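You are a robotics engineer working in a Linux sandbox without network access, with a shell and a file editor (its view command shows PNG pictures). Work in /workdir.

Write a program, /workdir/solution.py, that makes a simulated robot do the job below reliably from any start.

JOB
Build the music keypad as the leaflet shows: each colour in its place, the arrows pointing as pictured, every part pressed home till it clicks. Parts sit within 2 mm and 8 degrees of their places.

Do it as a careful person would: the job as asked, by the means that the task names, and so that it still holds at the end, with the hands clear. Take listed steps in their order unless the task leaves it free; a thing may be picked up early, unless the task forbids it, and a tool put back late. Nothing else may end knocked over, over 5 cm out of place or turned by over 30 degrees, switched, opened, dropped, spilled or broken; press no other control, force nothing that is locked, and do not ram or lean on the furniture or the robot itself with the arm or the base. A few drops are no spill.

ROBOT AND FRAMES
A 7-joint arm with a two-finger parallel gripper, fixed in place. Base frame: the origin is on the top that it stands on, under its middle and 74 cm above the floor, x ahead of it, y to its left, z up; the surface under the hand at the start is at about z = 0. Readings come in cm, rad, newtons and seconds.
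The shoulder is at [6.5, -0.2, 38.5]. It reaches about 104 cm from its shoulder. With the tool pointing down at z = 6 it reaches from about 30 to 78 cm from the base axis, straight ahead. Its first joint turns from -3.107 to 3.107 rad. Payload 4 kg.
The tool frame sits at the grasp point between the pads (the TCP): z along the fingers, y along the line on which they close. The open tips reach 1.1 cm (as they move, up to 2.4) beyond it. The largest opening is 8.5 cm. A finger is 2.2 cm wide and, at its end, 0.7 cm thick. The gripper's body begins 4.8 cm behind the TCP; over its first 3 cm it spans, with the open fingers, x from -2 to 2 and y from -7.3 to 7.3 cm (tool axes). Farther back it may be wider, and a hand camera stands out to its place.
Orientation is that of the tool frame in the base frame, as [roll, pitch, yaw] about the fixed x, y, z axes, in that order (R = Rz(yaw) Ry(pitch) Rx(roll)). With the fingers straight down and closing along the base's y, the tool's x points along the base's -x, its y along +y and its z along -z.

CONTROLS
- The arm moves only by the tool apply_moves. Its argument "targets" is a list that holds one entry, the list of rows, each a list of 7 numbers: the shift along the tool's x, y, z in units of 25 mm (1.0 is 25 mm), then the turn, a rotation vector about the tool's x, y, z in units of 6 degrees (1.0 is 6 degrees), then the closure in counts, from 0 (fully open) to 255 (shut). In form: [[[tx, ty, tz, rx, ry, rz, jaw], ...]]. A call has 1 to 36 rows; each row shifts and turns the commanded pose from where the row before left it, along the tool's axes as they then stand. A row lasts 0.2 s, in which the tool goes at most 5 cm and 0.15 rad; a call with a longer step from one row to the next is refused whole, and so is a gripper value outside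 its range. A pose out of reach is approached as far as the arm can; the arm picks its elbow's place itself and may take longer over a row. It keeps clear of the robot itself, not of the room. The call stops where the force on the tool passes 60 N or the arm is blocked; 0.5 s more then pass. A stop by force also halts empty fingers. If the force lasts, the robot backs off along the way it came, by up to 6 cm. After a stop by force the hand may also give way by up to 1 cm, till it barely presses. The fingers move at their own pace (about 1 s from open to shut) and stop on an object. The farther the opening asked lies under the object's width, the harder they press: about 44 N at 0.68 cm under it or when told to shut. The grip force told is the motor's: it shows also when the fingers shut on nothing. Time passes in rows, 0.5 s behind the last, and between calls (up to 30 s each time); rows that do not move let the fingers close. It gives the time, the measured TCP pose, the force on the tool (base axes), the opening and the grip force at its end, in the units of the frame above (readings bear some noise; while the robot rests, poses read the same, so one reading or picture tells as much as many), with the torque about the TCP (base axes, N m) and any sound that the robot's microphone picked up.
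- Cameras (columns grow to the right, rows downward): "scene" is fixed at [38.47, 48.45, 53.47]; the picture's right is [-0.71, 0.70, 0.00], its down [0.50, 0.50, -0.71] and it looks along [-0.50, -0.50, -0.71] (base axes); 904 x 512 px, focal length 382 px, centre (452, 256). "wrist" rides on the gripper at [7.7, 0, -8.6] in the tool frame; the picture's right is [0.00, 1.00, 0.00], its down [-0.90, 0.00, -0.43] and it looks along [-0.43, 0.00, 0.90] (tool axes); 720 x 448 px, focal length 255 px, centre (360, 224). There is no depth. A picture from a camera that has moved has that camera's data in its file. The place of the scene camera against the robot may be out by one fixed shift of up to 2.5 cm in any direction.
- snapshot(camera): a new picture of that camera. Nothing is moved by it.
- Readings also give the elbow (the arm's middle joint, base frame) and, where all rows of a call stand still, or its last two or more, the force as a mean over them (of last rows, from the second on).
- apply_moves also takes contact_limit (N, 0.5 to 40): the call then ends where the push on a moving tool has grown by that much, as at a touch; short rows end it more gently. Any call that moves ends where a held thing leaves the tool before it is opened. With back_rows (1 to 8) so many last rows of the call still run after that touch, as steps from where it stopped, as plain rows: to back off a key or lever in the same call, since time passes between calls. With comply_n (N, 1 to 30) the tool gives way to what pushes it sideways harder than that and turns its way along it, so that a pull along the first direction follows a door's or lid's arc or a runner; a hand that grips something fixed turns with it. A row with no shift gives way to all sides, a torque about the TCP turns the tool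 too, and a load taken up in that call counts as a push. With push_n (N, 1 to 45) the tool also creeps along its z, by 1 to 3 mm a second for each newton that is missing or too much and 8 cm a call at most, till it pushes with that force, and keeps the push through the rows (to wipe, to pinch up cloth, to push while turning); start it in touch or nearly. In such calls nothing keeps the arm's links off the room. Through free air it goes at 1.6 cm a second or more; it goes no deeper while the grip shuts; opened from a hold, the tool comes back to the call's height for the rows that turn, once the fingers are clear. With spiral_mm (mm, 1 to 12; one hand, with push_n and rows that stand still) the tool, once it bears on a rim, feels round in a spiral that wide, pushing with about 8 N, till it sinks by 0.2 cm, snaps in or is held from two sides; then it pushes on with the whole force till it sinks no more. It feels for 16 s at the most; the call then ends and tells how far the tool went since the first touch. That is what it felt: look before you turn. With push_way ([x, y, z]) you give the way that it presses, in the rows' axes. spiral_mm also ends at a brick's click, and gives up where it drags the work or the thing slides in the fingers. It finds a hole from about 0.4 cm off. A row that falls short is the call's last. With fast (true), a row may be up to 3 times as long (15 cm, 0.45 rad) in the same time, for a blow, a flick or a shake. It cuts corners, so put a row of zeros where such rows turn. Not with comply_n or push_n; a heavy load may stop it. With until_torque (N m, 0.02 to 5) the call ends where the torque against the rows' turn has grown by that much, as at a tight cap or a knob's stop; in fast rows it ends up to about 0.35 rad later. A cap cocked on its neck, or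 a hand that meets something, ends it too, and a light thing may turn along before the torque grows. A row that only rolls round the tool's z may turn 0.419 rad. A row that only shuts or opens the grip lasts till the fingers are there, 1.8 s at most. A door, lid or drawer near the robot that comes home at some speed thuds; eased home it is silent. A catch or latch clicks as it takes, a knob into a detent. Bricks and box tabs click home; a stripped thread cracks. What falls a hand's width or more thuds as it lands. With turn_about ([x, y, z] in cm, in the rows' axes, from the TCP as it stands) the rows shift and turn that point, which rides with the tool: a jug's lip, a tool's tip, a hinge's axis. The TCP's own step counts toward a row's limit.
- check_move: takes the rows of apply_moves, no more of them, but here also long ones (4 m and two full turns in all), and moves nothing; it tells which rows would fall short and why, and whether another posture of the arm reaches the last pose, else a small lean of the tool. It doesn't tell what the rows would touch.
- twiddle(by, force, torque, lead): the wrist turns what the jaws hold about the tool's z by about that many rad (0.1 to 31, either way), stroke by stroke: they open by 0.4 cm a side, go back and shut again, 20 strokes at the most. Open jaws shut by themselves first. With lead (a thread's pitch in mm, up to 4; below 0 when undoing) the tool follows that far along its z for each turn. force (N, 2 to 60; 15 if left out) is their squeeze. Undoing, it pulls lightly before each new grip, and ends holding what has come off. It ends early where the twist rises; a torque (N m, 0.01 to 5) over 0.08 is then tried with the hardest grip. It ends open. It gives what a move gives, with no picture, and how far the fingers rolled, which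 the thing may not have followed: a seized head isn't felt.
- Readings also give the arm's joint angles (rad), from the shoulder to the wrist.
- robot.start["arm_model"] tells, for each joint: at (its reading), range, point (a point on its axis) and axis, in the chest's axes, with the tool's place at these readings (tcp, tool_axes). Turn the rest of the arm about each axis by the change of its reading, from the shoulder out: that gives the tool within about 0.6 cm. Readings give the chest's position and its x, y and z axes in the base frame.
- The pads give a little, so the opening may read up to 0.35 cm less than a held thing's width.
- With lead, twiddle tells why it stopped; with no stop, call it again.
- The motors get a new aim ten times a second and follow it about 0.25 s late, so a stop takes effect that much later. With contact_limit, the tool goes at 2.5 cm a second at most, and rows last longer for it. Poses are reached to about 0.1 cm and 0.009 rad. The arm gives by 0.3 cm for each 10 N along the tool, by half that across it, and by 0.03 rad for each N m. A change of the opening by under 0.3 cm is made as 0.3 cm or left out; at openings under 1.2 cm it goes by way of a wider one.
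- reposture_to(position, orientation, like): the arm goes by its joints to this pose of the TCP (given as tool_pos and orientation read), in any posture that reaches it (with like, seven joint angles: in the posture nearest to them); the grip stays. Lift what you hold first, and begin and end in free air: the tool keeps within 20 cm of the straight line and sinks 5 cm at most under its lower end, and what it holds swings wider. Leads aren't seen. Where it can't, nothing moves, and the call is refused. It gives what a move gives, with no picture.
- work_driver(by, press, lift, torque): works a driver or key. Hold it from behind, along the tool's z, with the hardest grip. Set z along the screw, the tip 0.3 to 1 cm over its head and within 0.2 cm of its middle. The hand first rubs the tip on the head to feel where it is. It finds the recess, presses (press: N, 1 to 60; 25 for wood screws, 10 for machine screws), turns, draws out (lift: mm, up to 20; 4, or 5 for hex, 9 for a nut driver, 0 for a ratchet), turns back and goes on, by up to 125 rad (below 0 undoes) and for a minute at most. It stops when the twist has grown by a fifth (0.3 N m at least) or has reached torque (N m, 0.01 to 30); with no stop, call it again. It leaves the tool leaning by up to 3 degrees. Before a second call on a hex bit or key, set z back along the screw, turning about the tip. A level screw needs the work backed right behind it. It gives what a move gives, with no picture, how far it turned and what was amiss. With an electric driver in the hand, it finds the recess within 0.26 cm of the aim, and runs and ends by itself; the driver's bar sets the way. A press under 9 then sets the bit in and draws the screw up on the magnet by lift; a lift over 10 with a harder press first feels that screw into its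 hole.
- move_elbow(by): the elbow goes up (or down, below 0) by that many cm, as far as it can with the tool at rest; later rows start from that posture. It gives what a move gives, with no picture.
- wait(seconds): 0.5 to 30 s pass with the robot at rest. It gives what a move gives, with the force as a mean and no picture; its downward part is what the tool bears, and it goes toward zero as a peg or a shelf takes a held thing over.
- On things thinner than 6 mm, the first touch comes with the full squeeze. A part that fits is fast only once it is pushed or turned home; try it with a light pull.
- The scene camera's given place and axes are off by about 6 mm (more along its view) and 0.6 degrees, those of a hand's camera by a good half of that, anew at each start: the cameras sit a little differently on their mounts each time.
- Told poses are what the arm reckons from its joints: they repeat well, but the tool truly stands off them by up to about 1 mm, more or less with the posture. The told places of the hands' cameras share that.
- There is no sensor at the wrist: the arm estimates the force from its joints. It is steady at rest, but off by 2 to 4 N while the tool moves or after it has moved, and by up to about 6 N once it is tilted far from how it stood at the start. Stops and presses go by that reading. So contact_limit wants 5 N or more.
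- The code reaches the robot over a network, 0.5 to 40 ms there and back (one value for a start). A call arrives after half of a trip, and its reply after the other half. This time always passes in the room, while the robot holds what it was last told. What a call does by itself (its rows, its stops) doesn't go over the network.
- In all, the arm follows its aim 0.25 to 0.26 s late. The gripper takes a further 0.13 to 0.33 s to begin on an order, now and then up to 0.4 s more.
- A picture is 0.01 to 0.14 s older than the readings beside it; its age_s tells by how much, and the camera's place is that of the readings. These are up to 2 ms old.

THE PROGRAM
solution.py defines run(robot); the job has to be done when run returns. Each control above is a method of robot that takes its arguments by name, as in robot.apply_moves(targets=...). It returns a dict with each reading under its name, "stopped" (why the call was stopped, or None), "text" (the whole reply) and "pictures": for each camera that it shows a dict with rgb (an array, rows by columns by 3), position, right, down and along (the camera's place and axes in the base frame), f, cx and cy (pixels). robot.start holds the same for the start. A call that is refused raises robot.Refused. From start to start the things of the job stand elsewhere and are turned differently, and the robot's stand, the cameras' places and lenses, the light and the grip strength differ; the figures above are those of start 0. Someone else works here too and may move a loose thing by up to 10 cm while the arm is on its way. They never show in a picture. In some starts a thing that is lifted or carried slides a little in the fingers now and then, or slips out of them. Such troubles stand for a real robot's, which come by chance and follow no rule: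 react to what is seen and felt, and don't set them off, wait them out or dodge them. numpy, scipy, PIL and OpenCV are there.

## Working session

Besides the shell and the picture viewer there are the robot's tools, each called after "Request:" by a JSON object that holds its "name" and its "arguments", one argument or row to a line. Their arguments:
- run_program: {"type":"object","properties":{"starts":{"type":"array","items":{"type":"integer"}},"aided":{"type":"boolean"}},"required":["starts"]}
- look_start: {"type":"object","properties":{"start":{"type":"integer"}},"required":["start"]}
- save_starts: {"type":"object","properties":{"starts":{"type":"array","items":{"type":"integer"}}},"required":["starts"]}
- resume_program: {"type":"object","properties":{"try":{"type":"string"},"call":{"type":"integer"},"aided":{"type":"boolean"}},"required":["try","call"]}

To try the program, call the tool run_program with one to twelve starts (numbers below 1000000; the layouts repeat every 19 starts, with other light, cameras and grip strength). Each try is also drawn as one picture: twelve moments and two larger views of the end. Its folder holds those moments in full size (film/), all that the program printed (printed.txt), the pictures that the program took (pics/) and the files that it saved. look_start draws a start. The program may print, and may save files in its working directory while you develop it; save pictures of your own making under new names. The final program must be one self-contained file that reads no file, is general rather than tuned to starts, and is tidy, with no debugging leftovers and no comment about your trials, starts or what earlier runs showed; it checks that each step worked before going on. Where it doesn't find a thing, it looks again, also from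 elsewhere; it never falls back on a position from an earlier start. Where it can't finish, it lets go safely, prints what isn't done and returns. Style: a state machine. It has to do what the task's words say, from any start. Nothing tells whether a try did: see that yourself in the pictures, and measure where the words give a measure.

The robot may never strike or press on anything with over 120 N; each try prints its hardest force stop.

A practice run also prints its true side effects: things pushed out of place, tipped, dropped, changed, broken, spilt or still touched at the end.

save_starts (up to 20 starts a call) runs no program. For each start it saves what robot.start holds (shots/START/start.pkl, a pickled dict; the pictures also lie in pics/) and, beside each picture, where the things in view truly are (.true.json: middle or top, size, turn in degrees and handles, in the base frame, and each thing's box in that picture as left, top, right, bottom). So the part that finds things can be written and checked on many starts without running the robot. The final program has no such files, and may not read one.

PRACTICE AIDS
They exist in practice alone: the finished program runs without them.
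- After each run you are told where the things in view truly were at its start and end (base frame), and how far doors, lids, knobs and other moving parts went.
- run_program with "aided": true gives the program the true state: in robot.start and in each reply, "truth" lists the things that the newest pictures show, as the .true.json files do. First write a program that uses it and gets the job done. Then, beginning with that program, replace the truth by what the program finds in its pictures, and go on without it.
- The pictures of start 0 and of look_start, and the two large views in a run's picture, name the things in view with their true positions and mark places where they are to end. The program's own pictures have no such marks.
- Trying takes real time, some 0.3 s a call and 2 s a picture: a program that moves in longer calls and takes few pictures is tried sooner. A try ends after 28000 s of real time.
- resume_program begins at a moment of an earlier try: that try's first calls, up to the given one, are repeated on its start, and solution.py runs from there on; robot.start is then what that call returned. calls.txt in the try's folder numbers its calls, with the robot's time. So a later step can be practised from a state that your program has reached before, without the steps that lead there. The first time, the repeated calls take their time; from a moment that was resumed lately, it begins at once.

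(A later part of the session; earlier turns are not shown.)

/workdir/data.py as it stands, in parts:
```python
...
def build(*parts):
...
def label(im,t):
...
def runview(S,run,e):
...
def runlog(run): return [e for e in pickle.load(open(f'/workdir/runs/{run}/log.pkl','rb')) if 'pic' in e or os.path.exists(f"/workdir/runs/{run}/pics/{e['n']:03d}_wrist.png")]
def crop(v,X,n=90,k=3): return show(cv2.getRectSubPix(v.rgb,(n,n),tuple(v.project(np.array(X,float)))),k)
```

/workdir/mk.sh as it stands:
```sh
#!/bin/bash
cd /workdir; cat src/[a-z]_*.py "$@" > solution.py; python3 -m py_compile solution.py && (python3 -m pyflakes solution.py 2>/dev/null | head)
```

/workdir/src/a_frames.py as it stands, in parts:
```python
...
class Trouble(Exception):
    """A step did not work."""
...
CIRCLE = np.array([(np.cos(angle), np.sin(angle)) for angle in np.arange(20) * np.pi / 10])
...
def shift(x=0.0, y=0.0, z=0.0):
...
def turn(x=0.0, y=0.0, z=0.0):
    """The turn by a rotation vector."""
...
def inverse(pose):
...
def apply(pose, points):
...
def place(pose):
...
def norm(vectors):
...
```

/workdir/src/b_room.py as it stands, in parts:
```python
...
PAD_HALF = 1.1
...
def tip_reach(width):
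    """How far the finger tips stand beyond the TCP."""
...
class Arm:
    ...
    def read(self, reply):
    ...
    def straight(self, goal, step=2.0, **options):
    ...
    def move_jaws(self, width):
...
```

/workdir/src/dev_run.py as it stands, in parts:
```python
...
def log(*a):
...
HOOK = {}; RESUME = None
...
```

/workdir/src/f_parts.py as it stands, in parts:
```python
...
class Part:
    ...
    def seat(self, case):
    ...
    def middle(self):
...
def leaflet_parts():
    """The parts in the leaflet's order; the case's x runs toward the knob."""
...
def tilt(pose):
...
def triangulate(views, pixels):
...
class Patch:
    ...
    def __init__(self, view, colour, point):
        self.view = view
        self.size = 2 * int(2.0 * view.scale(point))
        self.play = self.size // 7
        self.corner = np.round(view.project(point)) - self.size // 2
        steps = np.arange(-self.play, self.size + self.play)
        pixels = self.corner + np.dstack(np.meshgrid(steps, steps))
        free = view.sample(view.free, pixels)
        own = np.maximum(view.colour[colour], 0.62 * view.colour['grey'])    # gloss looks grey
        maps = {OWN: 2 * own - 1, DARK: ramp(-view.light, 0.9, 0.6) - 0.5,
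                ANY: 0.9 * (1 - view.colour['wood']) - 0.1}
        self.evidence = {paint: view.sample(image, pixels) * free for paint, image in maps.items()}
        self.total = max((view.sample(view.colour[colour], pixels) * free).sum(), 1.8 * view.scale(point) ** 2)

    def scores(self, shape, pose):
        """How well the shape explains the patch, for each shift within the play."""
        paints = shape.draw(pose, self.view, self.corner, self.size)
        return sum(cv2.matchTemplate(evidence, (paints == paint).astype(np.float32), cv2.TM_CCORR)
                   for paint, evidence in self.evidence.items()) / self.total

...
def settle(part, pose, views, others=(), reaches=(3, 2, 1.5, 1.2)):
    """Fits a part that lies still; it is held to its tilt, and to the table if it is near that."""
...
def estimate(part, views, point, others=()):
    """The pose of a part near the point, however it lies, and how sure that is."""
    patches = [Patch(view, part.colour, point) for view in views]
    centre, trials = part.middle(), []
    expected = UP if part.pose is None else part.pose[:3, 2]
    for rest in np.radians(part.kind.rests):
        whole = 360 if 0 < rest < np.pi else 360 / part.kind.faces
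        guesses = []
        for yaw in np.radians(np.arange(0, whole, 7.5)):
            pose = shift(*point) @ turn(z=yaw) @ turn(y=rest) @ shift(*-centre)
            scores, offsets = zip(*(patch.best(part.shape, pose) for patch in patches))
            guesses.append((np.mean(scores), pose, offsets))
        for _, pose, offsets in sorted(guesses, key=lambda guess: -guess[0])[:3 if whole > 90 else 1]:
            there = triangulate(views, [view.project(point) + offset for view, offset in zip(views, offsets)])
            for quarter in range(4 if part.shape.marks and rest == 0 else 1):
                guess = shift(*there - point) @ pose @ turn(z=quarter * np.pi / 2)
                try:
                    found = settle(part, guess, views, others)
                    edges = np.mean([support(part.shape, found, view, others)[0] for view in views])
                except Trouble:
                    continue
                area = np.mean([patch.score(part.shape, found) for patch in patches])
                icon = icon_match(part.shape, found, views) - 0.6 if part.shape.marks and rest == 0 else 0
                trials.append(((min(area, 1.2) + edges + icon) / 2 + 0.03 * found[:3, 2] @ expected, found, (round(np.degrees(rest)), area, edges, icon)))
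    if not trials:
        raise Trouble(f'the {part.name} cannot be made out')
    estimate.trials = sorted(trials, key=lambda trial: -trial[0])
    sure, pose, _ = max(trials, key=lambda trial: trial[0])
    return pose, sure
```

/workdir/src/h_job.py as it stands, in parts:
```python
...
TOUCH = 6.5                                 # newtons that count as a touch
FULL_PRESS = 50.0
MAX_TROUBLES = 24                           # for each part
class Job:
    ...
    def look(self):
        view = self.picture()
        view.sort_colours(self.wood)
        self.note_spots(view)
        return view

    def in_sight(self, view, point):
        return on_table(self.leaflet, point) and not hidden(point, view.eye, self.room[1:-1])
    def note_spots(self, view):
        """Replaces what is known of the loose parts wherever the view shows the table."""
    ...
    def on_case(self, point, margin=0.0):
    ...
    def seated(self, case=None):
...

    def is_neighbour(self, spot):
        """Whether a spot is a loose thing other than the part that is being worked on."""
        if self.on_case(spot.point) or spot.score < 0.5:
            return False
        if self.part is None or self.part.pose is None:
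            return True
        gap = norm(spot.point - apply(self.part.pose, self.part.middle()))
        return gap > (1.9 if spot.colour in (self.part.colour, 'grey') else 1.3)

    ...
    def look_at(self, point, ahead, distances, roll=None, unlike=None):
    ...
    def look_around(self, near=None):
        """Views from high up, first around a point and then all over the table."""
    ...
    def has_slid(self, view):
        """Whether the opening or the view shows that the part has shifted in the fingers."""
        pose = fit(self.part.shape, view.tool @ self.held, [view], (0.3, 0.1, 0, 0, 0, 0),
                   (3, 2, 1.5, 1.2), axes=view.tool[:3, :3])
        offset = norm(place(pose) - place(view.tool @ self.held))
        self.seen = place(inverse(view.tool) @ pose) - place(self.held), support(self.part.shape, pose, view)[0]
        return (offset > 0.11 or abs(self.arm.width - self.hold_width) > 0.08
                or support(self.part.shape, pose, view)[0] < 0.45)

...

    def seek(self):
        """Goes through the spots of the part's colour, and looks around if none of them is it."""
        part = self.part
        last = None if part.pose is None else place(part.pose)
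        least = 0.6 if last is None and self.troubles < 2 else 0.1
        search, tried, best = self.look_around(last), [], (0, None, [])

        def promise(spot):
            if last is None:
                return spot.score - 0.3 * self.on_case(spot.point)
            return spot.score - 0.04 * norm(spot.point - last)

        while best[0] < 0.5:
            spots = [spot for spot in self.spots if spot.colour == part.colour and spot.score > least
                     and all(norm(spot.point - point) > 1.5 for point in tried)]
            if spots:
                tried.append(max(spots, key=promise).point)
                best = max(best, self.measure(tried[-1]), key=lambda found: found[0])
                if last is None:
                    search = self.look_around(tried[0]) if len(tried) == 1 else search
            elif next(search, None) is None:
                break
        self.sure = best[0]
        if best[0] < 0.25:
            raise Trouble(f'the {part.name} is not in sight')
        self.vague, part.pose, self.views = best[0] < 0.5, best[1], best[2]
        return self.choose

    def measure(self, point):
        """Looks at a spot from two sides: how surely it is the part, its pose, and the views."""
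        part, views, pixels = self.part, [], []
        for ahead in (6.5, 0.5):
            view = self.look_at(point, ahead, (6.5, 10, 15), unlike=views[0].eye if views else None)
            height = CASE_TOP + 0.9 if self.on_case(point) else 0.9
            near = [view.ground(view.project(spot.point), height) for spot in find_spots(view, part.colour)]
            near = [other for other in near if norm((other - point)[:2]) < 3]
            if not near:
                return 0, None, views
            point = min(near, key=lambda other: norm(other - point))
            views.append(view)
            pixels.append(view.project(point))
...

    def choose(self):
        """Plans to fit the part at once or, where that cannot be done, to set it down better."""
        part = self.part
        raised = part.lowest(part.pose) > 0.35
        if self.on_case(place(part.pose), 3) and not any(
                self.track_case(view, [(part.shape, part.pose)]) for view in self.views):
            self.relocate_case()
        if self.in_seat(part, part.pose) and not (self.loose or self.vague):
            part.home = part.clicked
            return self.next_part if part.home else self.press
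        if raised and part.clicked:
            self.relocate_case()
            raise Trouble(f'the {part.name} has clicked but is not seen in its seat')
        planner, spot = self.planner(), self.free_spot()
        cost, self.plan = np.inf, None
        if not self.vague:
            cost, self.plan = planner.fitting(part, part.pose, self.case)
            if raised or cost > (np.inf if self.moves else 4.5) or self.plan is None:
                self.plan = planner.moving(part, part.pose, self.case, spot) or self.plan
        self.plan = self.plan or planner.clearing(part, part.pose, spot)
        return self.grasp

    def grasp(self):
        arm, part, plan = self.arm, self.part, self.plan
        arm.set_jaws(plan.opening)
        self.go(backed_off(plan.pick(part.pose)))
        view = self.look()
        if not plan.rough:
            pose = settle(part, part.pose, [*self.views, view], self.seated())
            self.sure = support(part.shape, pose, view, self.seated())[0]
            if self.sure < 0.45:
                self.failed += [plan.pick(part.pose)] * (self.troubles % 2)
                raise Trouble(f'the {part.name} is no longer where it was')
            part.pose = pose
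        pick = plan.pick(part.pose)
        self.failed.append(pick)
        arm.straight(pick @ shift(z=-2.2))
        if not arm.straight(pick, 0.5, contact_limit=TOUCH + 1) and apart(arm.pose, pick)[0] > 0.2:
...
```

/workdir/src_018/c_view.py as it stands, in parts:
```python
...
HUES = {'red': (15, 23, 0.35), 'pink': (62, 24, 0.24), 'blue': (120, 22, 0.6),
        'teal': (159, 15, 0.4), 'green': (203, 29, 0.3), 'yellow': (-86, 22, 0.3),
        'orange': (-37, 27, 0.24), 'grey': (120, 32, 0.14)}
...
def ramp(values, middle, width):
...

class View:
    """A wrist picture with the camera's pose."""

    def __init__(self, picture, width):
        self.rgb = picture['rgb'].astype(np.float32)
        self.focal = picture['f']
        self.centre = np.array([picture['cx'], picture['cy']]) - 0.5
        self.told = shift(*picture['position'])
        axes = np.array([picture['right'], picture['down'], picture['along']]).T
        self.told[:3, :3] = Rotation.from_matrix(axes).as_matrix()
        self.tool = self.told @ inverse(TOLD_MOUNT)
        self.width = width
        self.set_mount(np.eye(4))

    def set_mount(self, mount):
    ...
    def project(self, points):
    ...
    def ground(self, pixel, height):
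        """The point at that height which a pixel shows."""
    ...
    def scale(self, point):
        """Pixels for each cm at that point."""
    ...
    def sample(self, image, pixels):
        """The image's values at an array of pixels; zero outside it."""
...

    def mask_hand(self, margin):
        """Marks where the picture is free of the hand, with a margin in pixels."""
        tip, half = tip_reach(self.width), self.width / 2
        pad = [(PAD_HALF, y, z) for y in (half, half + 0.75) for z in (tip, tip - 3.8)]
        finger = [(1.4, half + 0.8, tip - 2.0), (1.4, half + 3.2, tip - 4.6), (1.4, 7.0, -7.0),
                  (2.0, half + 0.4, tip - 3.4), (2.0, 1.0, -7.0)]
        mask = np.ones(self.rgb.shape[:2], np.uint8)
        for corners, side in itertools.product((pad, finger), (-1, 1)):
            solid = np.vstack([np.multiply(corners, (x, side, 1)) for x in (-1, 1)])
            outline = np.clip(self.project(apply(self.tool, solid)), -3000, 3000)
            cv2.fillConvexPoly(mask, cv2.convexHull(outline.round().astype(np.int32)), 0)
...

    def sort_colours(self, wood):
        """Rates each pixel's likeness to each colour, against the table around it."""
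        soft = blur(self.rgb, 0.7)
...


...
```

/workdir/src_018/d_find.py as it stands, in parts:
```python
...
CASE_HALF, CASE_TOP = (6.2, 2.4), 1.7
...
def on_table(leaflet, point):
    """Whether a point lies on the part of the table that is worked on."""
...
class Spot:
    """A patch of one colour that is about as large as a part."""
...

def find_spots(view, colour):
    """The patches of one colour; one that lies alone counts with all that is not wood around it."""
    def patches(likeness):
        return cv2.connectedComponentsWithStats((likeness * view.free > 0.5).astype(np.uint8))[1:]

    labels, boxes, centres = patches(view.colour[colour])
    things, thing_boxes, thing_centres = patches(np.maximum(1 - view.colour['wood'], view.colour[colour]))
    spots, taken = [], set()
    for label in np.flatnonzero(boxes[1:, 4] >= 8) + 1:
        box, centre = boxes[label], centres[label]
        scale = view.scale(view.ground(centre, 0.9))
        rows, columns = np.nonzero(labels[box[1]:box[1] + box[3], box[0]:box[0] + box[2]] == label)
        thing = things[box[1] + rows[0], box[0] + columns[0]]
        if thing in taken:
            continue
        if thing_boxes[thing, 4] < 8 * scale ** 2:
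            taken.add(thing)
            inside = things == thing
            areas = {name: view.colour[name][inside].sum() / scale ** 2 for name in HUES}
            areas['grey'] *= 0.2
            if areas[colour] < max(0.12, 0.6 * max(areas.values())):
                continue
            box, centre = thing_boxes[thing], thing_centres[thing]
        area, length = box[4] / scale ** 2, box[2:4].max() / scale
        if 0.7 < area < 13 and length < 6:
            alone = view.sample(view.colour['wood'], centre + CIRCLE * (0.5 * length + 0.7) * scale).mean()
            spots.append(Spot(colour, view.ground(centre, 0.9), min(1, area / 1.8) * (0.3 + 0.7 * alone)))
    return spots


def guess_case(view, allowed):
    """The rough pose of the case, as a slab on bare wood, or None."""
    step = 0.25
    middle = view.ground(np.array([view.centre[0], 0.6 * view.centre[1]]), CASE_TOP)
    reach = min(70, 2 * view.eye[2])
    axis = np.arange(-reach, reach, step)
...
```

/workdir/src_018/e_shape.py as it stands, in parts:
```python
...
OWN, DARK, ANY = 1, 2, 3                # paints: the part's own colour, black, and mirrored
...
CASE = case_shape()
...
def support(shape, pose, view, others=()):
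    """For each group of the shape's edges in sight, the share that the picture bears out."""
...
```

Request:
{"name": "run_program", "arguments": {
  "starts": [3,5,8,1],
  "aided": true
}}

```text
start 3: the program ran to its end; ended at 496 s after 351 calls; force stops 0; side effects: none; picture: runs/021_start3/film.png
truly, at the start (base frame, cm): keypad case middle [26.6, 29.5, 1.4], turned -117.0 degrees; blue key switch middle [3.0, 24.2, 0.9], turned -142.0 degrees; teal key cap middle [37.1, 5.2, 0.5], turned 96.0 degrees; red key switch middle [30.9, 19.1, 0.9], turned 39.0 degrees; white key cap middle [23.6, 16.9, 0.5], turned 118.0 degrees; yellow key switch middle [29.5, 9.3, 0.9], turned 58.0 degrees; pink key cap middle [58.7, 10.0, 0.5], turned -36.0 degrees; green key switch middle [22.3, 9.0, 0.9], turned 79.0 degrees; orange key cap middle [33.2, -3.8, 0.5], turned 172.0 degrees; volume knob middle [31.1, 14.0, 0.8], turned 57.0 degrees; keypad leaflet middle [33.1, 47.7, 13.3], turned -6.0 degrees; switch holder middle [12.2, 17.5, 0.4], turned -6.0 degrees
truly, at the end (base frame, cm): keypad case middle [26.6, 29.5, 1.4], turned -117.0 degrees; teal key cap middle [28.5, 33.2, 2.9], turned -117.0 degrees; white key cap middle [27.6, 31.5, 2.9], turned -117.0 degrees; pink key cap middle [26.8, 29.8, 2.9], turned -27.0 degrees; orange key cap middle [25.9, 28.1, 2.9], turned -117.0 degrees; volume knob middle [24.6, 25.6, 2.5], turned 98.0 degrees; switch holder middle [12.2, 17.5, 0.4], turned -6.0 degrees; keypad leaflet middle [33.1, 47.7, 13.3], turned -6.0 degrees
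carry: the red switch slipped out
insert: the white cap slid in the fingers
The keypad is built.
{'blue switch set down': 1, 'red switch set down': 2, 'white cap set down': 1} calls 351 pics 83 t 495.9 cpu 48 maxf 32

start 5: the program ran to its end; ended at 383 s after 290 calls; force stops 0; side effects: none; picture: runs/021_start5/film.png
truly, at the start (base frame, cm): keypad case middle [26.5, 22.4, 1.4], turned -7.0 degrees; blue key switch middle [25.2, 14.3, 0.9], turned 113.0 degrees; teal key cap middle [45.6, 2.1, 0.5], turned -27.0 degrees; red key switch middle [36.7, 22.9, 0.9], turned 79.0 degrees; white key cap middle [38.8, 27.6, 0.5], turned -132.0 degrees; yellow key switch middle [32.5, 11.2, 0.9], turned -111.0 degrees; pink key cap middle [16.4, 21.7, 0.5], turned -107.0 degrees; green key switch middle [16.0, 10.2, 0.9], turned -49.0 degrees; orange key cap middle [39.4, 37.3, 0.5], turned -68.0 degrees; volume knob middle [31.3, 32.8, 0.8], turned 13.0 degrees; keypad leaflet middle [8.2, 47.2, 13.3], turned 4.0 degrees; switch holder middle [4.9, 18.8, 0.4], turned 5.0 degrees
truly, at the end (base frame, cm): keypad case middle [26.5, 22.4, 1.4], turned -7.0 degrees; teal key cap middle [22.4, 22.9, 2.9], turned -7.0 degrees; white key cap middle [24.3, 22.7, 2.9], turned -7.0 degrees; pink key cap middle [26.2, 22.4, 2.9], turned 173.0 degrees; orange key cap middle [28.1, 22.2, 2.9], turned -7.0 degrees; volume knob middle [30.8, 21.8, 2.5], turned -39.0 degrees; switch holder middle [4.9, 18.8, 0.4], turned 5.0 degrees; keypad leaflet middle [8.2, 47.2, 13.3], turned 4.0 degrees
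The keypad is built.
{'green switch set down': 1} calls 290 pics 70 t 382.8 cpu 35 maxf 26

start 8: the program ran to its end; ended at 442 s after 320 calls; force stops 0; side effects: none; picture: runs/021_start8/film.png
truly, at the start (base frame, cm): keypad case middle [14.6, -31.6, 1.4], turned -56.0 degrees; blue key switch middle [25.5, -9.8, 0.9], turned 1.0 degrees; teal key cap middle [41.0, -26.0, 0.5], turned -106.0 degrees; red key switch middle [28.2, -13.1, 0.9], turned 6.0 degrees; white key cap middle [24.9, -28.7, 0.5], turned 128.0 degrees; yellow key switch middle [38.7, -14.2, 0.9], turned -21.0 degrees; pink key cap middle [20.7, -18.1, 0.5], turned -69.0 degrees; green key switch middle [19.8, -9.1, 0.9], turned 125.0 degrees; orange key cap middle [44.5, -33.0, 0.5], turned -43.0 degrees; volume knob middle [27.3, -4.1, 0.8], turned 114.0 degrees
truly, at the end (base frame, cm): keypad case middle [14.6, -31.6, 1.4], turned -56.0 degrees; teal key cap middle [12.3, -28.2, 2.9], turned -56.0 degrees; white key cap middle [13.4, -29.8, 2.9], turned -57.0 degrees; pink key cap middle [14.5, -31.4, 2.9], turned -56.0 degrees; orange key cap middle [15.5, -33.0, 2.9], turned -56.0 degrees; volume knob middle [17.1, -35.3, 2.5], turned 65.0 degrees; switch holder middle [17.7, 3.5, 0.4], turned -49.0 degrees
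grasp: the white cap was not gripped well
The keypad is built.
{'green switch set down': 1, 'white cap set down': 1} calls 320 pics 80 t 442.2 cpu 49 maxf 23

start 1: the program ran to its end; ended at 348 s after 269 calls; force stops 0; side effects: none; picture: runs/021_start1/film.png
truly, at the start (base frame, cm): keypad case middle [71.8, 16.2, 1.4], turned 154.0 degrees; blue key switch middle [58.1, 33.4, 0.9], turned 76.0 degrees; teal key cap middle [61.5, 1.7, 0.5], turned -19.0 degrees; red key switch middle [54.9, 23.4, 0.9], turned -151.0 degrees; white key cap middle [62.1, 21.5, 0.5], turned -98.0 degrees; yellow key switch middle [59.6, 17.5, 0.9], turned -15.0 degrees; pink key cap middle [46.1, 17.0, 0.5], turned -74.0 degrees; green key switch middle [50.8, 32.6, 0.9], turned -72.0 degrees; orange key cap middle [67.9, 31.0, 0.5], turned -132.0 degrees; volume knob middle [58.0, 11.9, 0.8], turned -11.0 degrees; switch holder middle [40.7, 10.1, 0.4], turned 40.0 degrees; keypad leaflet middle [37.3, 38.7, 13.3], turned 37.0 degrees
truly, at the end (base frame, cm): keypad case middle [71.8, 16.2, 1.4], turned 155.0 degrees; teal key cap middle [75.5, 14.5, 2.9], turned 155.0 degrees; white key cap middle [73.8, 15.3, 2.9], turned 155.0 degrees; pink key cap middle [72.1, 16.1, 2.9], turned -115.0 degrees; orange key cap middle [70.3, 16.9, 2.9], turned 155.0 degrees; volume knob middle [67.8, 18.1, 2.5], turned -44.0 degrees; switch holder middle [40.7, 10.1, 0.4], turned 40.0 degrees; keypad leaflet middle [37.3, 38.7, 13.3], turned 37.0 degrees
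The keypad is built.
{} calls 269 pics 63 t 348.0 cpu 32 maxf 27
```

```bash
cd /workdir && for s in 3 5 8 1; do echo == $s; grep -E "inhand|height" runs/021_start$s/log.txt | paste -sd' ' | sed 's/  inhand/\n/g' | cut -c1-170; done; grep -B12 -A14 "TROUBLE" runs/021_start8/log.txt | cut -c1-200
```

```text
== 3

 False [-0.05  0.01 -0.  ] 0.8 w 1.56 1.56 true [ 0.04 -0.03  0.  ] 0    case 0.76 height 0.27 0.26 -> verify   height -0.1 
 False [-0.05  0.01  0.  ] 0.82 w 1.56 1.56 true [-0.05 -0.05  0.01] 2    case 0.77 height 0.25 0.24 -> verify   height -0.12 
 False [0.01 0.01 0.  ] 0.89 w 1.56 1.56 true [-0.    0.05  0.05] 1    case 0.77 height 0.3 0.28 -> verify   height -0.06 
 False [ 0.04  0.01 -0.  ] 0.81 w 1.56 1.56 true [-0.07  0.03  0.03] 0    case 0.67 height 0.34 0.32 -> verify   height -0.11 
 False [0.04 0.02 0.  ] 0.8 w 1.63 1.63 true [-0.01  0.01 -0.06] 1    case 0.67 height 0.19 0.08 -> verify 
 True [ 0.06 -0.03  0.  ] 0.47 w 1.67 1.39 true [ 0.03  0.04 -0.67] 22 
 False [ 0.    0.01 -0.  ] 0.89 w 1.67 1.67 true [ 0.08 -0.01 -0.03] 0    case 0.61 height 0.12 0.02 -> verify 
 False [0.02 0.01 0.  ] 0.77 w 1.63 1.63 true [-0.02  0.04 -0.06] 0    case 0.72 height 0.13 -0.01 -> verify 
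 False [0.01 0.01 0.  ] 0.84 w 1.63 1.63 true [-0.07 -0.03 -0.05] 0    case 0.84 height 0.15 -0.0 -> verify 
 False [ 0.1   0.03 -0.  ] 0.79 w 2.18 2.18 true [ 0.01  0.01 -0.05] 0    case 0.79 height 0.13 -0.0 -> verify
== 5

 False [0.01 0.02 0.  ] 0.72 w 1.56 1.56 true [ 0.02 -0.03  0.02] 0    case 0.85 height 0.38 0.36 -> verify   height -0.04 
 False [0.06 0.03 0.  ] 0.81 w 1.56 1.56 true [-0.04  0.02 -0.05] 1    case 0.88 height 0.32 0.3 -> verify   height -0.05 
 False [0.06 0.02 0.  ] 0.76 w 1.56 1.56 true [ 0.01 -0.05  0.02] 0    case 0.82 height 0.32 0.31 -> verify   height -0.02 
 False [0.02 0.02 0.  ] 0.79 w 1.56 1.56 true [-0.04 -0.03  0.01] 0    case 0.83 height 0.25 0.24 -> verify   height -0.06 
 False [0.03 0.03 0.  ] 0.69 w 1.67 1.67 true [-0.06 -0.   -0.04] 0    case 0.79 height 0.1 -0.02 -> verify 
 False [0.03 0.02 0.  ] 0.94 w 1.67 1.67 true [-0.08 -0.05 -0.01] 0    case 0.7 height 0.11 -0.01 -> verify 
 False [ 0.02  0.03 -0.  ] 0.71 w 1.73 1.73 true [ 0.    0.03 -0.08] 0    case 0.78 height 0.15 0.03 -> verify 
 False [ 0.03  0.03 -0.  ] 0.73 w 1.67 1.67 true [-0.03 -0.04 -0.02] 0    case 0.74 height 0.15 0.01 -> verify 
 False [0.07 0.01 0.  ] 0.76 w 2.17 2.17 true [-0.05  0.03 -0.04] 0    case 0.78 height 0.14 0.01 -> verify
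== 8

 False [ 0.03 -0.01  0.  ] 0.71 w 1.57 1.57 true [-0.03  0.03 -0.06] 0    case 0.75 height 0.3 0.28 -> verify   height -0.1 
 False [0.05 0.   0.  ] 0.81 w 1.57 1.57 true [-0.02  0.03  0.01] 0    case 0.82 height 0.26 0.25 -> verify   height -0.08 
 False [ 0.02  0.   -0.  ] 0.8 w 1.57 1.57 true [-0.   -0.01 -0.03] 0    case 0.75 height 0.28 0.27 -> verify   height -0.08 
 False [ 0.1  -0.01  0.  ] 0.75 w 1.57 1.57 true [-0.    0.07  0.03] 0    case 0.76 height 0.22 0.21 -> verify   height -0.09 
 False [ 0.02  0.   -0.  ] 0.76 w 1.65 1.65 true [-0.05  0.01 -0.06] 0    case 0.7 height -0.01 -0.01 -> verify 
 False [-0.04  0.02 -0.  ] 0.86 w 1.73 1.73 true [ 0.06  0.01 -0.02] 0    case 0.75 height 0.09 -0.03 -> verify 
 False [ 0. -0. -0.] 0.63 w 1.73 1.73 true [-0.04  0.07 -0.07] 0    case 0.72 height 0.11 -0.01 -> verify 
 False [ 0.04 -0.01 -0.  ] 0.79 w 1.67 1.67 true [-0.05  0.09 -0.02] 0    case 0.73 height -0.0 -0.0 -> verify 
 False [-0.01  0.01  0.  ] 0.87 w 2.16 2.16 true [0.01 0.01 0.01] 1    case 0.66 height 0.14 0.01 -> verify
== 1

 False [-0.02  0.01 -0.  ] 0.77 w 1.56 1.56 true [-0.01  0.03  0.04] 0    case 0.85 height 0.25 0.25 -> verify   height -0.08 
 False [ 0.01  0.   -0.  ] 0.69 w 1.56 1.56 true [-0.06  0.04 -0.01] 0    case 0.8 height 0.22 0.21 -> verify   height -0.13 
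 False [ 0.02  0.01 -0.  ] 0.71 w 1.56 1.56 true [-0.07 -0.01  0.02] 1    case 0.72 height 0.22 0.22 -> verify   height -0.08 
 False [-0.02 -0.02  0.  ] 0.7 w 1.56 1.56 true [-0.07 -0.01 -0.01] 2    case 0.75 height 0.27 0.26 -> verify   height -0.09 
 False [0. 0. 0.] 0.87 w 1.69 1.69 true [ 0.01 -0.03 -0.08] 1    case 0.69 height 0.08 -0.04 -> verify 
 False [-0.01 -0.    0.  ] 0.9 w 1.69 1.64 true [ 0.01  0.04 -0.05] 1    case 0.82 height 0.16 0.03 -> verify 
 False [-0.04 -0.   -0.  ] 0.73 w 1.69 1.69 true [-0.    0.02  0.02] 1    case 0.73 height 0.16 0.06 -> verify 
 False [-0. -0.  0.] 0.87 w 1.69 1.69 true [-0.03  0.03 -0.04] 0    case 0.87 height 0.13 0.01 -> verify 
 False [ 0.03 -0.    0.  ] 0.85 w 2.16 2.16 true [0.   0.04 0.01] 0    case 0.83 height -0.03 -0.03 -> verify
insert #196 teal cap t 280.0
  inhand False [ 0.02  0.   -0.  ] 0.76 w 1.65 1.65 true [-0.05  0.01 -0.06] 0
     #199 [12.61, -28.58, 5.08] [-0.3, -1.5, -3.5] 1.65 touch heard: snap
   case 0.7 height -0.01 -0.01 -> verify
verify #202 teal cap t 286.2
  share teal cap True [0.82 1.   0.88] [ 0.   -0.01  0.03] case 0.74 [ 14.6  -31.63   0.03]
seek #204 white cap t 287.3
  measure [ 24.59 -28.88   0.9 ] 1.05 0.0
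  sure 1.05 [ 24.84 -28.68   0.02] tilt 0.0 [-0.06  0.02  0.04] ([24.9, -28.7, 0.5], 0)
choose #208 white cap t 290.9
  pick [-0.99 34.32  2.66  0.09 -0.   -0.  ] to [-1.06 47.05  2.65  0.52 -0.   -0.  ] MOVE 3.1
grasp #208 white cap t 290.9
  TROUBLE the white cap was not gripped well 0.76 ([16.2, -24.1, 0.5], 0)
recover #216 white cap t 302.6
seek #216 white cap t 302.6
  measure [ 24.93 -28.86   0.9 ] 0 False
  measure [ 11.98 -25.46   0.9 ] 0 False
  measure [ 15.9  -24.19   0.9 ] 1.04 0.0
  sure 1.04 [ 16.19 -24.1    0.02] tilt 0.0 [-0.01  0.    0.05] ([16.2, -24.1, 0.5], 0)
choose #224 white cap t 310.8
  pick [-1.17 26.16  2.67  0.22 -0.   -0.  ] to [-1.06 47.05  2.65  0.52 -0.   -0.  ] MOVE 3.1
grasp #224 white cap t 310.8
  w 1.65 held [-0.04  0.    2.7 ] sure 0.71
set_down #230 white cap t 322.5
     #233 [29.05, -41.06, 2.75] [-0.1, 0.3, 0.9] 1.65 touch
seek #236 white cap t 331.1
  measure [ 29.01 -41.04   0.57] 0.99 0.0
```

```bash
cd /workdir && sed -i 's/support(self.part.shape, pose, view)\[0\] < 0.45)/support(self.part.shape, pose, view)[0] < 0.55)/' src/h_job.py && grep -n "^seek" runs/021_start5/log.txt | head -12; cat > src/dev_drop.py <<'E'
RNG = np.random.default_rng(SEED); DROPS = {}
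def drop(self):
    p = self.part; DROPS[p.name] = DROPS.get(p.name, 0) + 1
    if DROPS[p.name] <= COUNT.get(p.colour if p.colour != 'grey' else p.name, 0):
        off = self.case[:3, :3] @ np.r_[RNG.uniform(-1, 1, 2) * RNG.choice([0.3, 1.0, 2.0]), 0]
        c = place(self.arm.aim @ self.held)
        self.arm.straight(shift(*c + off) @ turn(*RNG.uniform(-1, 1, 3) * RNG.choice([0.1, 0.3])) @ shift(*-c) @ self.arm.aim)
        self.arm.move_jaws(3.0); self.arm.move_jaws(0); self.robot.snapshot(camera='wrist')
        t = self.robot.truth.get(p.name); log('DROP', p.name, t and apply(inverse(self.case), t['centre']), t and t['tilt'])
HOOK['insert'] = drop
E
cat > src/dev_t.py <<'E'
RESUME = ('021_start5', 36); SEED = 1
COUNT = dict(blue=1, red=2, yellow=1, green=1, teal=3, pink=2, orange=2)
E
./mk.sh src/dev_run.py src/dev_t.py src/dev_drop.py
```

```text
6:seek #28 blue switch t 43.9
30:seek #60 red switch t 82.2
54:seek #92 yellow switch t 122.1
77:seek #123 green switch t 158.9
86:seek #139 green switch t 183.0
110:seek #171 teal cap t 220.8
126:seek #192 white cap t 245.3
143:seek #217 pink cap t 277.1
158:seek #238 orange cap t 305.3
174:seek #267 knob t 352.8
```

```bash
cd /workdir && sed -i "s/'021_start5', 36/'021_start5', 28/" src/dev_t.py && ./mk.sh src/dev_run.py src/dev_t.py src/dev_drop.py
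```

```text
(no output)
```

Request:
{"name": "resume_program", "arguments": {
  "try": "021_start5",
  "call": 28,
  "aided": true
}}

```text
start 5: the program ran to its end; ended at 1666 s after 674 calls; force stops 0; side effects: none; picture: runs/022_start5/film.png
truly, at the start (base frame, cm): keypad case middle [26.5, 22.4, 1.4], turned -7.0 degrees; blue key switch middle [25.2, 14.3, 0.9], turned 113.0 degrees; teal key cap middle [45.6, 2.1, 0.5], turned -27.0 degrees; red key switch middle [36.7, 22.9, 0.9], turned 79.0 degrees; white key cap middle [38.8, 27.6, 0.5], turned -132.0 degrees; yellow key switch middle [32.5, 11.2, 0.9], turned -111.0 degrees; pink key cap middle [16.4, 21.7, 0.5], turned -107.0 degrees; green key switch middle [16.0, 10.2, 0.9], turned -49.0 degrees; orange key cap middle [39.4, 37.3, 0.5], turned -68.0 degrees; volume knob middle [31.3, 32.8, 0.8], turned 13.0 degrees; keypad leaflet middle [8.2, 47.2, 13.3], turned 4.0 degrees; switch holder middle [4.9, 18.8, 0.4], turned 5.0 degrees
truly, at the end (base frame, cm): keypad case middle [26.5, 22.4, 1.4], turned -7.0 degrees; blue key switch middle [17.4, 21.4, 0.7], turned -45.0 degrees; teal key cap middle [45.6, 2.1, 0.5], turned -27.0 degrees; red key switch middle [36.7, 22.9, 0.9], turned 79.0 degrees; white key cap middle [38.8, 27.6, 0.5], turned -132.0 degrees; yellow key switch middle [32.5, 11.2, 0.9], turned -111.0 degrees; pink key cap middle [15.8, 22.0, 0.5], turned -103.0 degrees; green key switch middle [16.0, 10.2, 0.9], turned -49.0 degrees; orange key cap middle [39.4, 37.3, 0.5], turned -68.0 degrees; volume knob middle [31.3, 32.8, 0.8], turned 13.0 degrees; switch holder middle [4.9, 18.8, 0.4], turned 5.0 degrees; keypad leaflet middle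 [8.2, 47.2, 13.3], turned 4.0 degrees
insert: the blue switch slipped out
seek: the blue switch is not in sight
seek: the blue switch is not in sight
seek: the blue switch is not in sight
seek: the blue switch is not in sight
seek: the blue switch is not in sight
seek: the blue switch is not in sight
seek: the blue switch is not in sight
seek: the blue switch is not in sight
seek: the blue switch is not in sight
seek: the blue switch is not in sight
seek: the blue switch is not in sight
seek: the blue switch is not in sight
seek: the blue switch is not in sight
seek: the blue switch is not in sight
seek: the blue switch is not in sight
seek: the blue switch is not in sight
seek: the blue switch is not in sight
seek: the blue switch is not in sight
seek: the blue switch is not in sight
seek: the blue switch is not in sight
seek: the blue switch is not in sight
seek: the blue switch is not in sight
seek: the blue switch is not in sight
seek: the blue switch is not in sight
Not fitted: blue switch, red switch, yellow switch, green switch, teal cap, white cap, pink cap, orange cap, knob
{} calls 702 pics 300 t 1665.7 cpu 99 maxf 4
```

```bash
cd /workdir && sed -n 1,40p runs/022_start5/log.txt | cut -c1-200; cat > t9.py <<'E'
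from data import *
S=build()
run=sys.argv[1];a,b=int(sys.argv[2]),int(sys.argv[3])
L=[e for e in runlog(run) if a<=e['n']<=b]
ims=[]
for e in L[:12]:
    v=runview(S,run,e);t=e['truth'][e['part']]
    sp=S.find_spots(v,[p for p in S.leaflet_parts() if p.name==e['part']][0].colour)
    print(e['n'],e['state'],t['centre'],t['tilt'],[(s.point.round(1),round(s.score,2)) for s in sp if np.linalg.norm(s.point-t['centre'])<6])
    ims.append(label(crop(v,t['centre'],int(7*v.scale(np.array(t['centre'])))+20,1).copy(),''))
    ims[-1]=label(cv2.resize(ims[-1],(220,220),interpolation=cv2.INTER_CUBIC),str(e['n']))
ims+= [np.zeros_like(ims[0])]*(-len(ims)%6)
cv2.imwrite('v/t9.png',np.vstack([np.hstack(ims[i:i+6]) for i in range(0,len(ims),6)]))
E
python3 t9.py 022_start5 40 64
```

```text
seek #28 blue switch t 44.0
  measure [25.17 14.29  0.9 ] 0.89 0.0
  sure 0.89 [25.12 14.31  0.  ] tilt 0.0 [-0.08  0.01  0.  ] ([25.2, 14.3, 0.9], 0)
choose #32 blue switch t 50.4
  pick [ 0.61 28.04  3.03 -0.2   0.03  0.14] to [ 0.83 30.39  3.93 -0.95  0.11  0.08] FIT 2.86
grasp #32 blue switch t 50.4
  w 1.56 held [0.52 0.   2.99] sure 0.86
carry #38 blue switch t 62.8
insert #39 blue switch t 64.5
DROP blue switch [-8.84 -2.1   0.7 ] 112
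  TROUBLE the blue switch slipped out 0.86 ([17.4, 21.4, 0.7], 112)
recover #43 blue switch t 68.5
seek #43 blue switch t 68.5
  TROUBLE the blue switch is not in sight 0 ([17.4, 21.4, 0.7], 112)
recover #70 blue switch t 130.3
seek #70 blue switch t 130.3
  measure [17.14 21.31  0.9 ] 0 False
  TROUBLE the blue switch is not in sight 0 ([17.4, 21.4, 0.7], 112)
recover #98 blue switch t 197.2
seek #98 blue switch t 197.2
  measure [17.57 21.38  0.9 ] 0 False
  TROUBLE the blue switch is not in sight 0 ([17.4, 21.4, 0.7], 112)
recover #127 blue switch t 266.9
seek #127 blue switch t 266.9
  TROUBLE the blue switch is not in sight 0 ([17.4, 21.4, 0.7], 112)
recover #154 blue switch t 332.8
seek #154 blue switch t 332.8
  TROUBLE the blue switch is not in sight 0 ([17.4, 21.4, 0.7], 112)
recover #180 blue switch t 396.8
seek #180 blue switch t 396.8
  measure [17.07 21.32  0.9 ] 0 False
  TROUBLE the blue switch is not in sight 0 ([17.4, 21.4, 0.7], 112)
recover #208 blue switch t 463.7
seek #208 blue switch t 463.7
  TROUBLE the blue switch is not in sight 0 ([17.4, 21.4, 0.7], 112)
recover #233 blue switch t 526.1
seek #233 blue switch t 526.1
  TROUBLE the blue switch is not in sight 0 ([17.4, 21.4, 0.7], 112)
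recover #260 blue switch t 592.0
seek #260 blue switch t 592.0
45 seek [17.4, 21.4, 0.7] 112 []
47 seek [17.4, 21.4, 0.7] 112 []
49 seek [17.4, 21.4, 0.7] 112 []
51 seek [17.4, 21.4, 0.7] 112 []
53 seek [17.4, 21.4, 0.7] 112 []
55 seek [17.4, 21.4, 0.7] 112 []
58 seek [17.4, 21.4, 0.7] 112 []
61 seek [17.4, 21.4, 0.7] 112 []
63 seek [17.4, 21.4, 0.7] 112 []
```

View /workdir/v/t9.png

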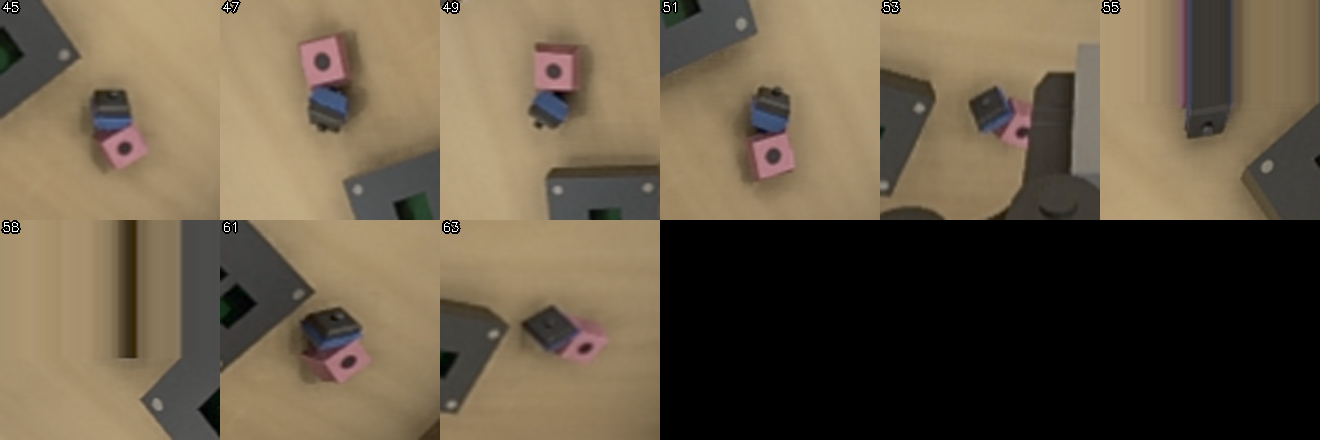

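```bash
cd /workdir && cat > ed.py <<'E'
class Ed:
    def __init__(s,f): s.f='/workdir/src/'+f; s.s=open(s.f).read()
    def sub(s,a,b):
        assert s.s.count(a)==1,(s.f,s.s.count(a),a); s.s=s.s.replace(a,b); return s
    def between(s,a,b,new):
        i=s.s.index(a);j=s.s.index(b,i); s.s=s.s[:i]+new+s.s[j:]; return s
    def __enter__(s): return s
    def __exit__(s,e,*a):
        if e is None: open(s.f,'w').write(s.s)
E
python3 - <<'E'
from ed import Ed
with Ed('c_view.py') as e:
    e.between('    def mask_hand(self','    def sort_colours','''    def outline(self, points):
        """The mask of a convex solid."""
        corners = np.clip(self.project(points), -3000, 3000).round().astype(np.int32)
        return cv2.fillConvexPoly(np.zeros(self.rgb.shape[:2], np.uint8), cv2.convexHull(corners), 1)

    def mask_hand(self, margin):
        """Marks where the picture is free of the hand, with a margin in pixels."""
        tip, half = tip_reach(self.width), self.width / 2
        pad = [(PAD_HALF, y, z) for y in (half, half + 0.75) for z in (tip, tip - 3.8)]
        finger = [(1.4, half + 0.8, tip - 2.0), (1.4, half + 3.2, tip - 4.6), (1.4, 7.0, -7.0),
                  (2.0, half + 0.4, tip - 3.4), (2.0, 1.0, -7.0)]
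        hand = np.zeros(self.rgb.shape[:2], np.uint8)
        hand[int(0.87 * len(hand)):] = 1
        for corners, side in itertools.product((pad, finger), (-1, 1)):
            solid = np.vstack([np.multiply(corners, (x, side, 1)) for x in (-1, 1)])
            hand |= self.outline(apply(self.tool, solid))
        self.free = 1 - grown(hand, margin)

    def mask_keypad(self, case, seated):
        """Marks where the picture shows only the case and what is seated; bright grey is not that."""
        plate = self.outline(apply(case, CASE.solids[0][1])) * self.free
        if plate.any():
            parts = sum(grown(self.outline(apply(seat, shape.corners())), 2) for shape, seat in seated)
            bright = self.colour['grey'] * ramp(self.light - np.median(self.light[plate > 0]), 0.3, 0.2)
            body = grown(self.outline(apply(case, CASE.corners())), 2)
            self.keypad = np.minimum(1, body * (1 - bright) + parts)

    def loose(self, colour):
        """Each pixel's likeness to a loose part of that colour."""
        return self.colour[colour] * (1 - self.keypad if colour == 'grey' else 1)

''')
    e.sub('''class View:''','''def grown(mask, margin):
    return cv2.dilate(mask, np.ones((2 * margin + 1,) * 2, np.uint8)).astype(np.float32)


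class View:''')
    e.sub('''        self.width = width
''','''        self.width = width
        self.keypad = np.zeros(self.rgb.shape[:2], np.float32)
''')
with Ed('d_find.py') as e:
    e.between('def find_spots(','def guess_case','''def find_spots(view, colour):
    """The patches of one colour; one that lies alone counts with all that is not wood around it."""
    def patches(likeness):
        return cv2.connectedComponentsWithStats((likeness * view.free > 0.5).astype(np.uint8))[1:]

    own = view.loose(colour)
    labels, boxes, centres = patches(own)
    foreign = np.maximum((1 - view.colour['wood']) * (1 - view.keypad), own)
    things, thing_boxes, thing_centres = patches(foreign)
    spots, taken = [], set()
    for label in np.argsort(-boxes[1:, 4])[:(boxes[1:, 4] >= 8).sum()] + 1:
        box, centre, share = boxes[label], centres[label], 1.0
        scale = view.scale(view.ground(centre, 0.9))
        thing = things[box[1], box[0] + (labels[box[1], box[0]:] == label).argmax()]
        if thing in taken:
            continue
        if thing_boxes[thing, 4] < 8 * scale ** 2:
            taken.add(thing)
            inside = things == thing
            areas = {name: view.colour[name][inside].sum() / scale ** 2 for name in HUES}
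            areas['grey'] *= 1 if colour == 'grey' else 0.2
            mine, others = areas.pop(colour) * (0.2 if colour == 'grey' else 1), max(areas.values())
            share = min(1, mine / max(0.12, 0.6 * others))
            if share == 1 and others < 1.2:
                box, centre = thing_boxes[thing], thing_centres[thing]
        area, length = box[4] / scale ** 2, box[2:4].max() / scale
        if 0.25 < area < 13 and length < 6:
            around = centre + CIRCLE * (0.5 * length + 0.7) * scale
            alone = view.sample(view.colour['wood'], around).mean()
            score = min(1, area / 1.8) * (0.3 + 0.7 * alone) * (0.5 + 0.5 * share)
            spots.append(Spot(colour, view.ground(centre, 0.9), score))
    return spots


''')
with Ed('f_parts.py') as e:
    e.sub('self.play = self.size // 7','self.play = self.size // 5')
    e.between("        own = np.maximum(view.colour[colour]","\n    def scores","""        own = np.maximum(view.loose(colour), 0.62 * view.loose('grey'))     # gloss looks grey
        off_keypad = 1 - view.keypad
        maps = {OWN: own - (1 - own) * (0.4 + 0.6 * off_keypad),
                DARK: (ramp(-view.light, 0.9, 0.6) - 0.5) * off_keypad,
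                ANY: (0.9 * (1 - view.colour['wood']) - 0.1) * off_keypad}
        self.evidence = {paint: view.sample(image, pixels) * free for paint, image in maps.items()}
        coloured = (view.sample(view.loose(colour), pixels) * free).sum()
        self.total = max(coloured, 1.8 * view.scale(point) ** 2)
""")
with Ed('h_job.py') as e:
    e.sub('''        view.sort_colours(self.wood)
        self.note_spots(view)
        return view''','''        view.sort_colours(self.wood)
        if self.calibrated:
            view.mask_keypad(self.case, self.seated())
        self.note_spots(view)
        return view''')
    e.sub('''    def is_neighbour(self''','''    def keypad(self):
        """The shapes and poses of the case and of what is seated in it."""
        return [(CASE, self.case), *self.seated()]

    def is_neighbour(self''')
    e.between('    def seek(self):','    def choose(self):','''    def seek(self):
        """Goes through the spots of the part's colour, and looks around if none of them is it."""
        part = self.part
        near = None if part.pose is None else place(part.pose)
        search, tried, best = None, [], (0, None, [])

        def promise(spot):
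            if part.pose is None:
                return spot.score - 0.3 * self.on_case(spot.point)
            return spot.score - 0.04 * norm(spot.point - near)

        for looks in itertools.count():
            least = 0.6 if looks < 2 and part.pose is None else 0.08 if looks else 0.3
            while best[0] < 0.5 and (spots := [
                    spot for spot in self.spots if spot.colour == part.colour and spot.score > least
                    and all(norm(spot.point - point) > 1.5 for point in tried)]):
                tried.append(max(spots, key=promise).point)
                best = max(best, self.measure(tried[-1]), key=lambda found: found[0])
            search = search or self.look_around(tried[0] if tried else near)
            if best[0] >= 0.5 or next(search, None) is None:
                break
        self.sure = best[0]
        if best[0] < 0.25:
            self.troubles += 4
            raise Trouble(f'the {part.name} is not in sight')
        self.vague, part.pose, self.views = best[0] < 0.5, best[1], best[2]
        return self.choose

    def measure(self, point):
        """Looks at a spot from two sides: how surely it is the part, its pose, and the views."""
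        part, views, pixels = self.part, [], []
        for ahead, roll in ((6.5, None), (0.5, None), (1.5, 1.8), (1.5, -1.8)):
            view = self.look_at(point, ahead, (6.5, 10, 15), roll, views[0].eye if views else None)
            height = 0.9 + CASE_TOP * self.on_case(point)
            near = [(view.ground(view.project(spot.point), height), spot.score)
                    for spot in find_spots(view, part.colour)]
            near = [(other, score) for other, score in near if norm((other - point)[:2]) < 3]
            if near:
                point = max(near, key=lambda spot: spot[1] - 0.15 * norm(spot[0] - point))[0]
                views.append(view)
                pixels.append(view.project(point))
            if len(views) == 2 or (not views and (part.pose is None or roll)):
                break
        if len(views) < 2:
            return 0, None, views
        point = triangulate(views, pixels)
        pose, sure = estimate(part, views, point, self.keypad())
        rivals = [other for other in self.parts if other.colour == part.colour and other is not part]
        if any(estimate(other, views, point, self.keypad())[1] > sure for other in rivals if not other.home):
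            return 0, None, views
        return sure, pose, views

''')
    e.sub('settle(part, part.pose, [*self.views, view], self.seated())','settle(part, part.pose, [*self.views, view], self.keypad())')
    e.sub('self.sure = support(part.shape, pose, view, self.seated())[0]','self.sure = support(part.shape, pose, view, self.keypad())[0]')
with Ed('f_parts.py') as e:
    e.sub('''    if not trials:
        raise Trouble(f'the {part.name} cannot be made out')
''','')
    e.sub('centre, trials = part.middle(), []','centre, trials = part.middle(), [(0, None, None)]')
E
cat > t10.py <<'E'
# replays every 'measure' of some runs (pairs of seek pictures) through the estimator
from data import *
S=build()
def prep(e,run=None):
    v=runview(S,run,e);P=S.leaflet_parts();seated=[(p.shape,p.seat(e['case'])) for p in P if p.name in e['home']]
    v.mask_keypad(e['case'],seated);return v,[p for p in P if p.name==e['part']][0],[(S.CASE,e['case'])]+seated
if __name__=='__main__':
  for run in sys.argv[1:]:
    L=runlog(run)
    for i,e in enumerate(L[:-1]):
        if e['state']=='seek' and L[i+1]['state']=='grasp':
            (v0,p,o),(v1,_,_)=prep(L[i-1]),prep(e);t=e['truth'][p.name];c=np.array(t['centre'])
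            sp=[min(S.find_spots(v,p.colour),key=lambda s:np.linalg.norm(s.point-c),default=None) for v in (v0,v1)]
            pt=S.triangulate([v0,v1],[v.project(s.point) for v,s in zip((v0,v1),sp)])
            pose,sure=S.estimate(p,[v0,v1],pt,o)
            n=sum(s.score>0.08 for col in S.HUES for s in S.find_spots(v0,col) if S.on_table(e['leaflet'],s.point))
            print(run[4:],p.name[:8],t['tilt'],round(np.degrees(S.tilt(pose))),round(sure,2),(S.apply(pose,p.middle())-c).round(2),[round(float(s.score),2) for s in sp],n)
E
python3 t9.py 022_start5 40 64; python3 t10.py 021_start3 018_start12
```

```text
45 seek [17.4, 21.4, 0.7] 112 [(array([17.1, 21.7,  0.9]), np.float64(0.25))]
47 seek [17.4, 21.4, 0.7] 112 [(array([17.1, 21.6,  0.9]), np.float64(0.36))]
49 seek [17.4, 21.4, 0.7] 112 [(array([17.2, 21.6,  0.9]), np.float64(0.34))]
51 seek [17.4, 21.4, 0.7] 112 [(array([17.1, 21.7,  0.9]), np.float64(0.37))]
53 seek [17.4, 21.4, 0.7] 112 []
55 seek [17.4, 21.4, 0.7] 112 []
58 seek [17.4, 21.4, 0.7] 112 []
61 seek [17.4, 21.4, 0.7] 112 [(array([17.2, 21.6,  0.9]), np.float64(0.3))]
63 seek [17.4, 21.4, 0.7] 112 []
start3 blue swi 0 0 0.9 [-0.07  0.01 -0.01] [1.0, 1.0] 3
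start3 blue swi 0 0 0.88 [-0.05  0.04 -0.01] [1.0, 1.0] 11
start3 red swit 0 0 0.82 [-0.    0.   -0.02] [1.0, 1.0] 6
start3 red swit 112 111 0.63 [ 0.01 -0.01  0.02] [1.0, 1.0] 6
start3 red swit 76 77 0.69 [-0.02 -0.05 -0.03] [1.0, 1.0] 4
start3 red swit 34 35 0.8 [ 0.01 -0.03  0.04] [1.0, 1.0] 4
start3 yellow s 0 0 0.87 [-0.02 -0.04  0.01] [1.0, 1.0] 7
start3 green sw 0 0 0.72 [ 0.01  0.03 -0.01] [1.0, 1.0] 4
start3 teal cap 0 0 1.02 [-0.05 -0.02  0.06] [1.0, 1.0] 4
start3 white ca 0 0 0.98 [-0.03  0.    0.03] [1.0, 1.0] 6
start3 white ca 0 0 1.07 [-0.05  0.06  0.06] [1.0, 1.0] 4
start3 pink cap 0 0 1.02 [-0.05  0.06  0.04] [1.0, 1.0] 2
start3 orange c 0 0 1.09 [0.01 0.06 0.04] [1.0, 1.0] 1
start3 knob 0 0 0.85 [-0.04  0.    0.01] [1.0, 1.0] 1
start12 blue swi 0 0 0.87 [ 0.04  0.03 -0.01] [1.0, 1.0] 15
start12 red swit 0 0 0.84 [ 0.07 -0.01 -0.01] [1.0, 1.0] 2
start12 red swit 0 0 0.84 [ 0.05 -0.03 -0.01] [1.0, 1.0] 9
start12 yellow s 112 111 0.5 [ 0.04 -0.03  0.02] [1.0, 0.89] 2
start12 yellow s 76 77 0.81 [-0.   -0.03 -0.01] [1.0, 1.0] 9
start12 yellow s 34 35 0.89 [0.   0.02 0.05] [1.0, 1.0] 7
start12 green sw 0 0 0.85 [ 0.06  0.03 -0.  ] [1.0, 1.0] 4
start12 teal cap 0 0 1.06 [0.07 0.01 0.02] [1.0, 1.0] 7
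start12 white ca 0 0 1.02 [ 0.06 -0.02  0.05] [1.0, 1.0] 1
start12 pink cap 0 1 0.99 [ 0.   -0.03  0.13] [1.0, 1.0] 5
start12 orange c 0 0 1.08 [ 0.02 -0.02  0.03] [1.0, 1.0] 6
start12 knob 0 0 0.86 [ 0.12  0.02 -0.02] [1.0, 1.0] 2
```

```bash
cd /workdir && sed -i 's/while best\[0\] < 0.5 and/while best[0] < SURE and/; s/if best\[0\] >= 0.5 or/if best[0] >= SURE or/; s/= best\[0\] < 0.5, best/= best[0] < SURE, best/; s/^FULL_PRESS = 50.0/FULL_PRESS = 50.0\nSURE = 0.45                                 # from this match on, a pose is believed/' src/h_job.py && echo "MAX_TROUBLES = 12" >> src/dev_t.py && ./mk.sh src/dev_run.py src/dev_t.py src/dev_drop.py
```

```text
(no output)
```

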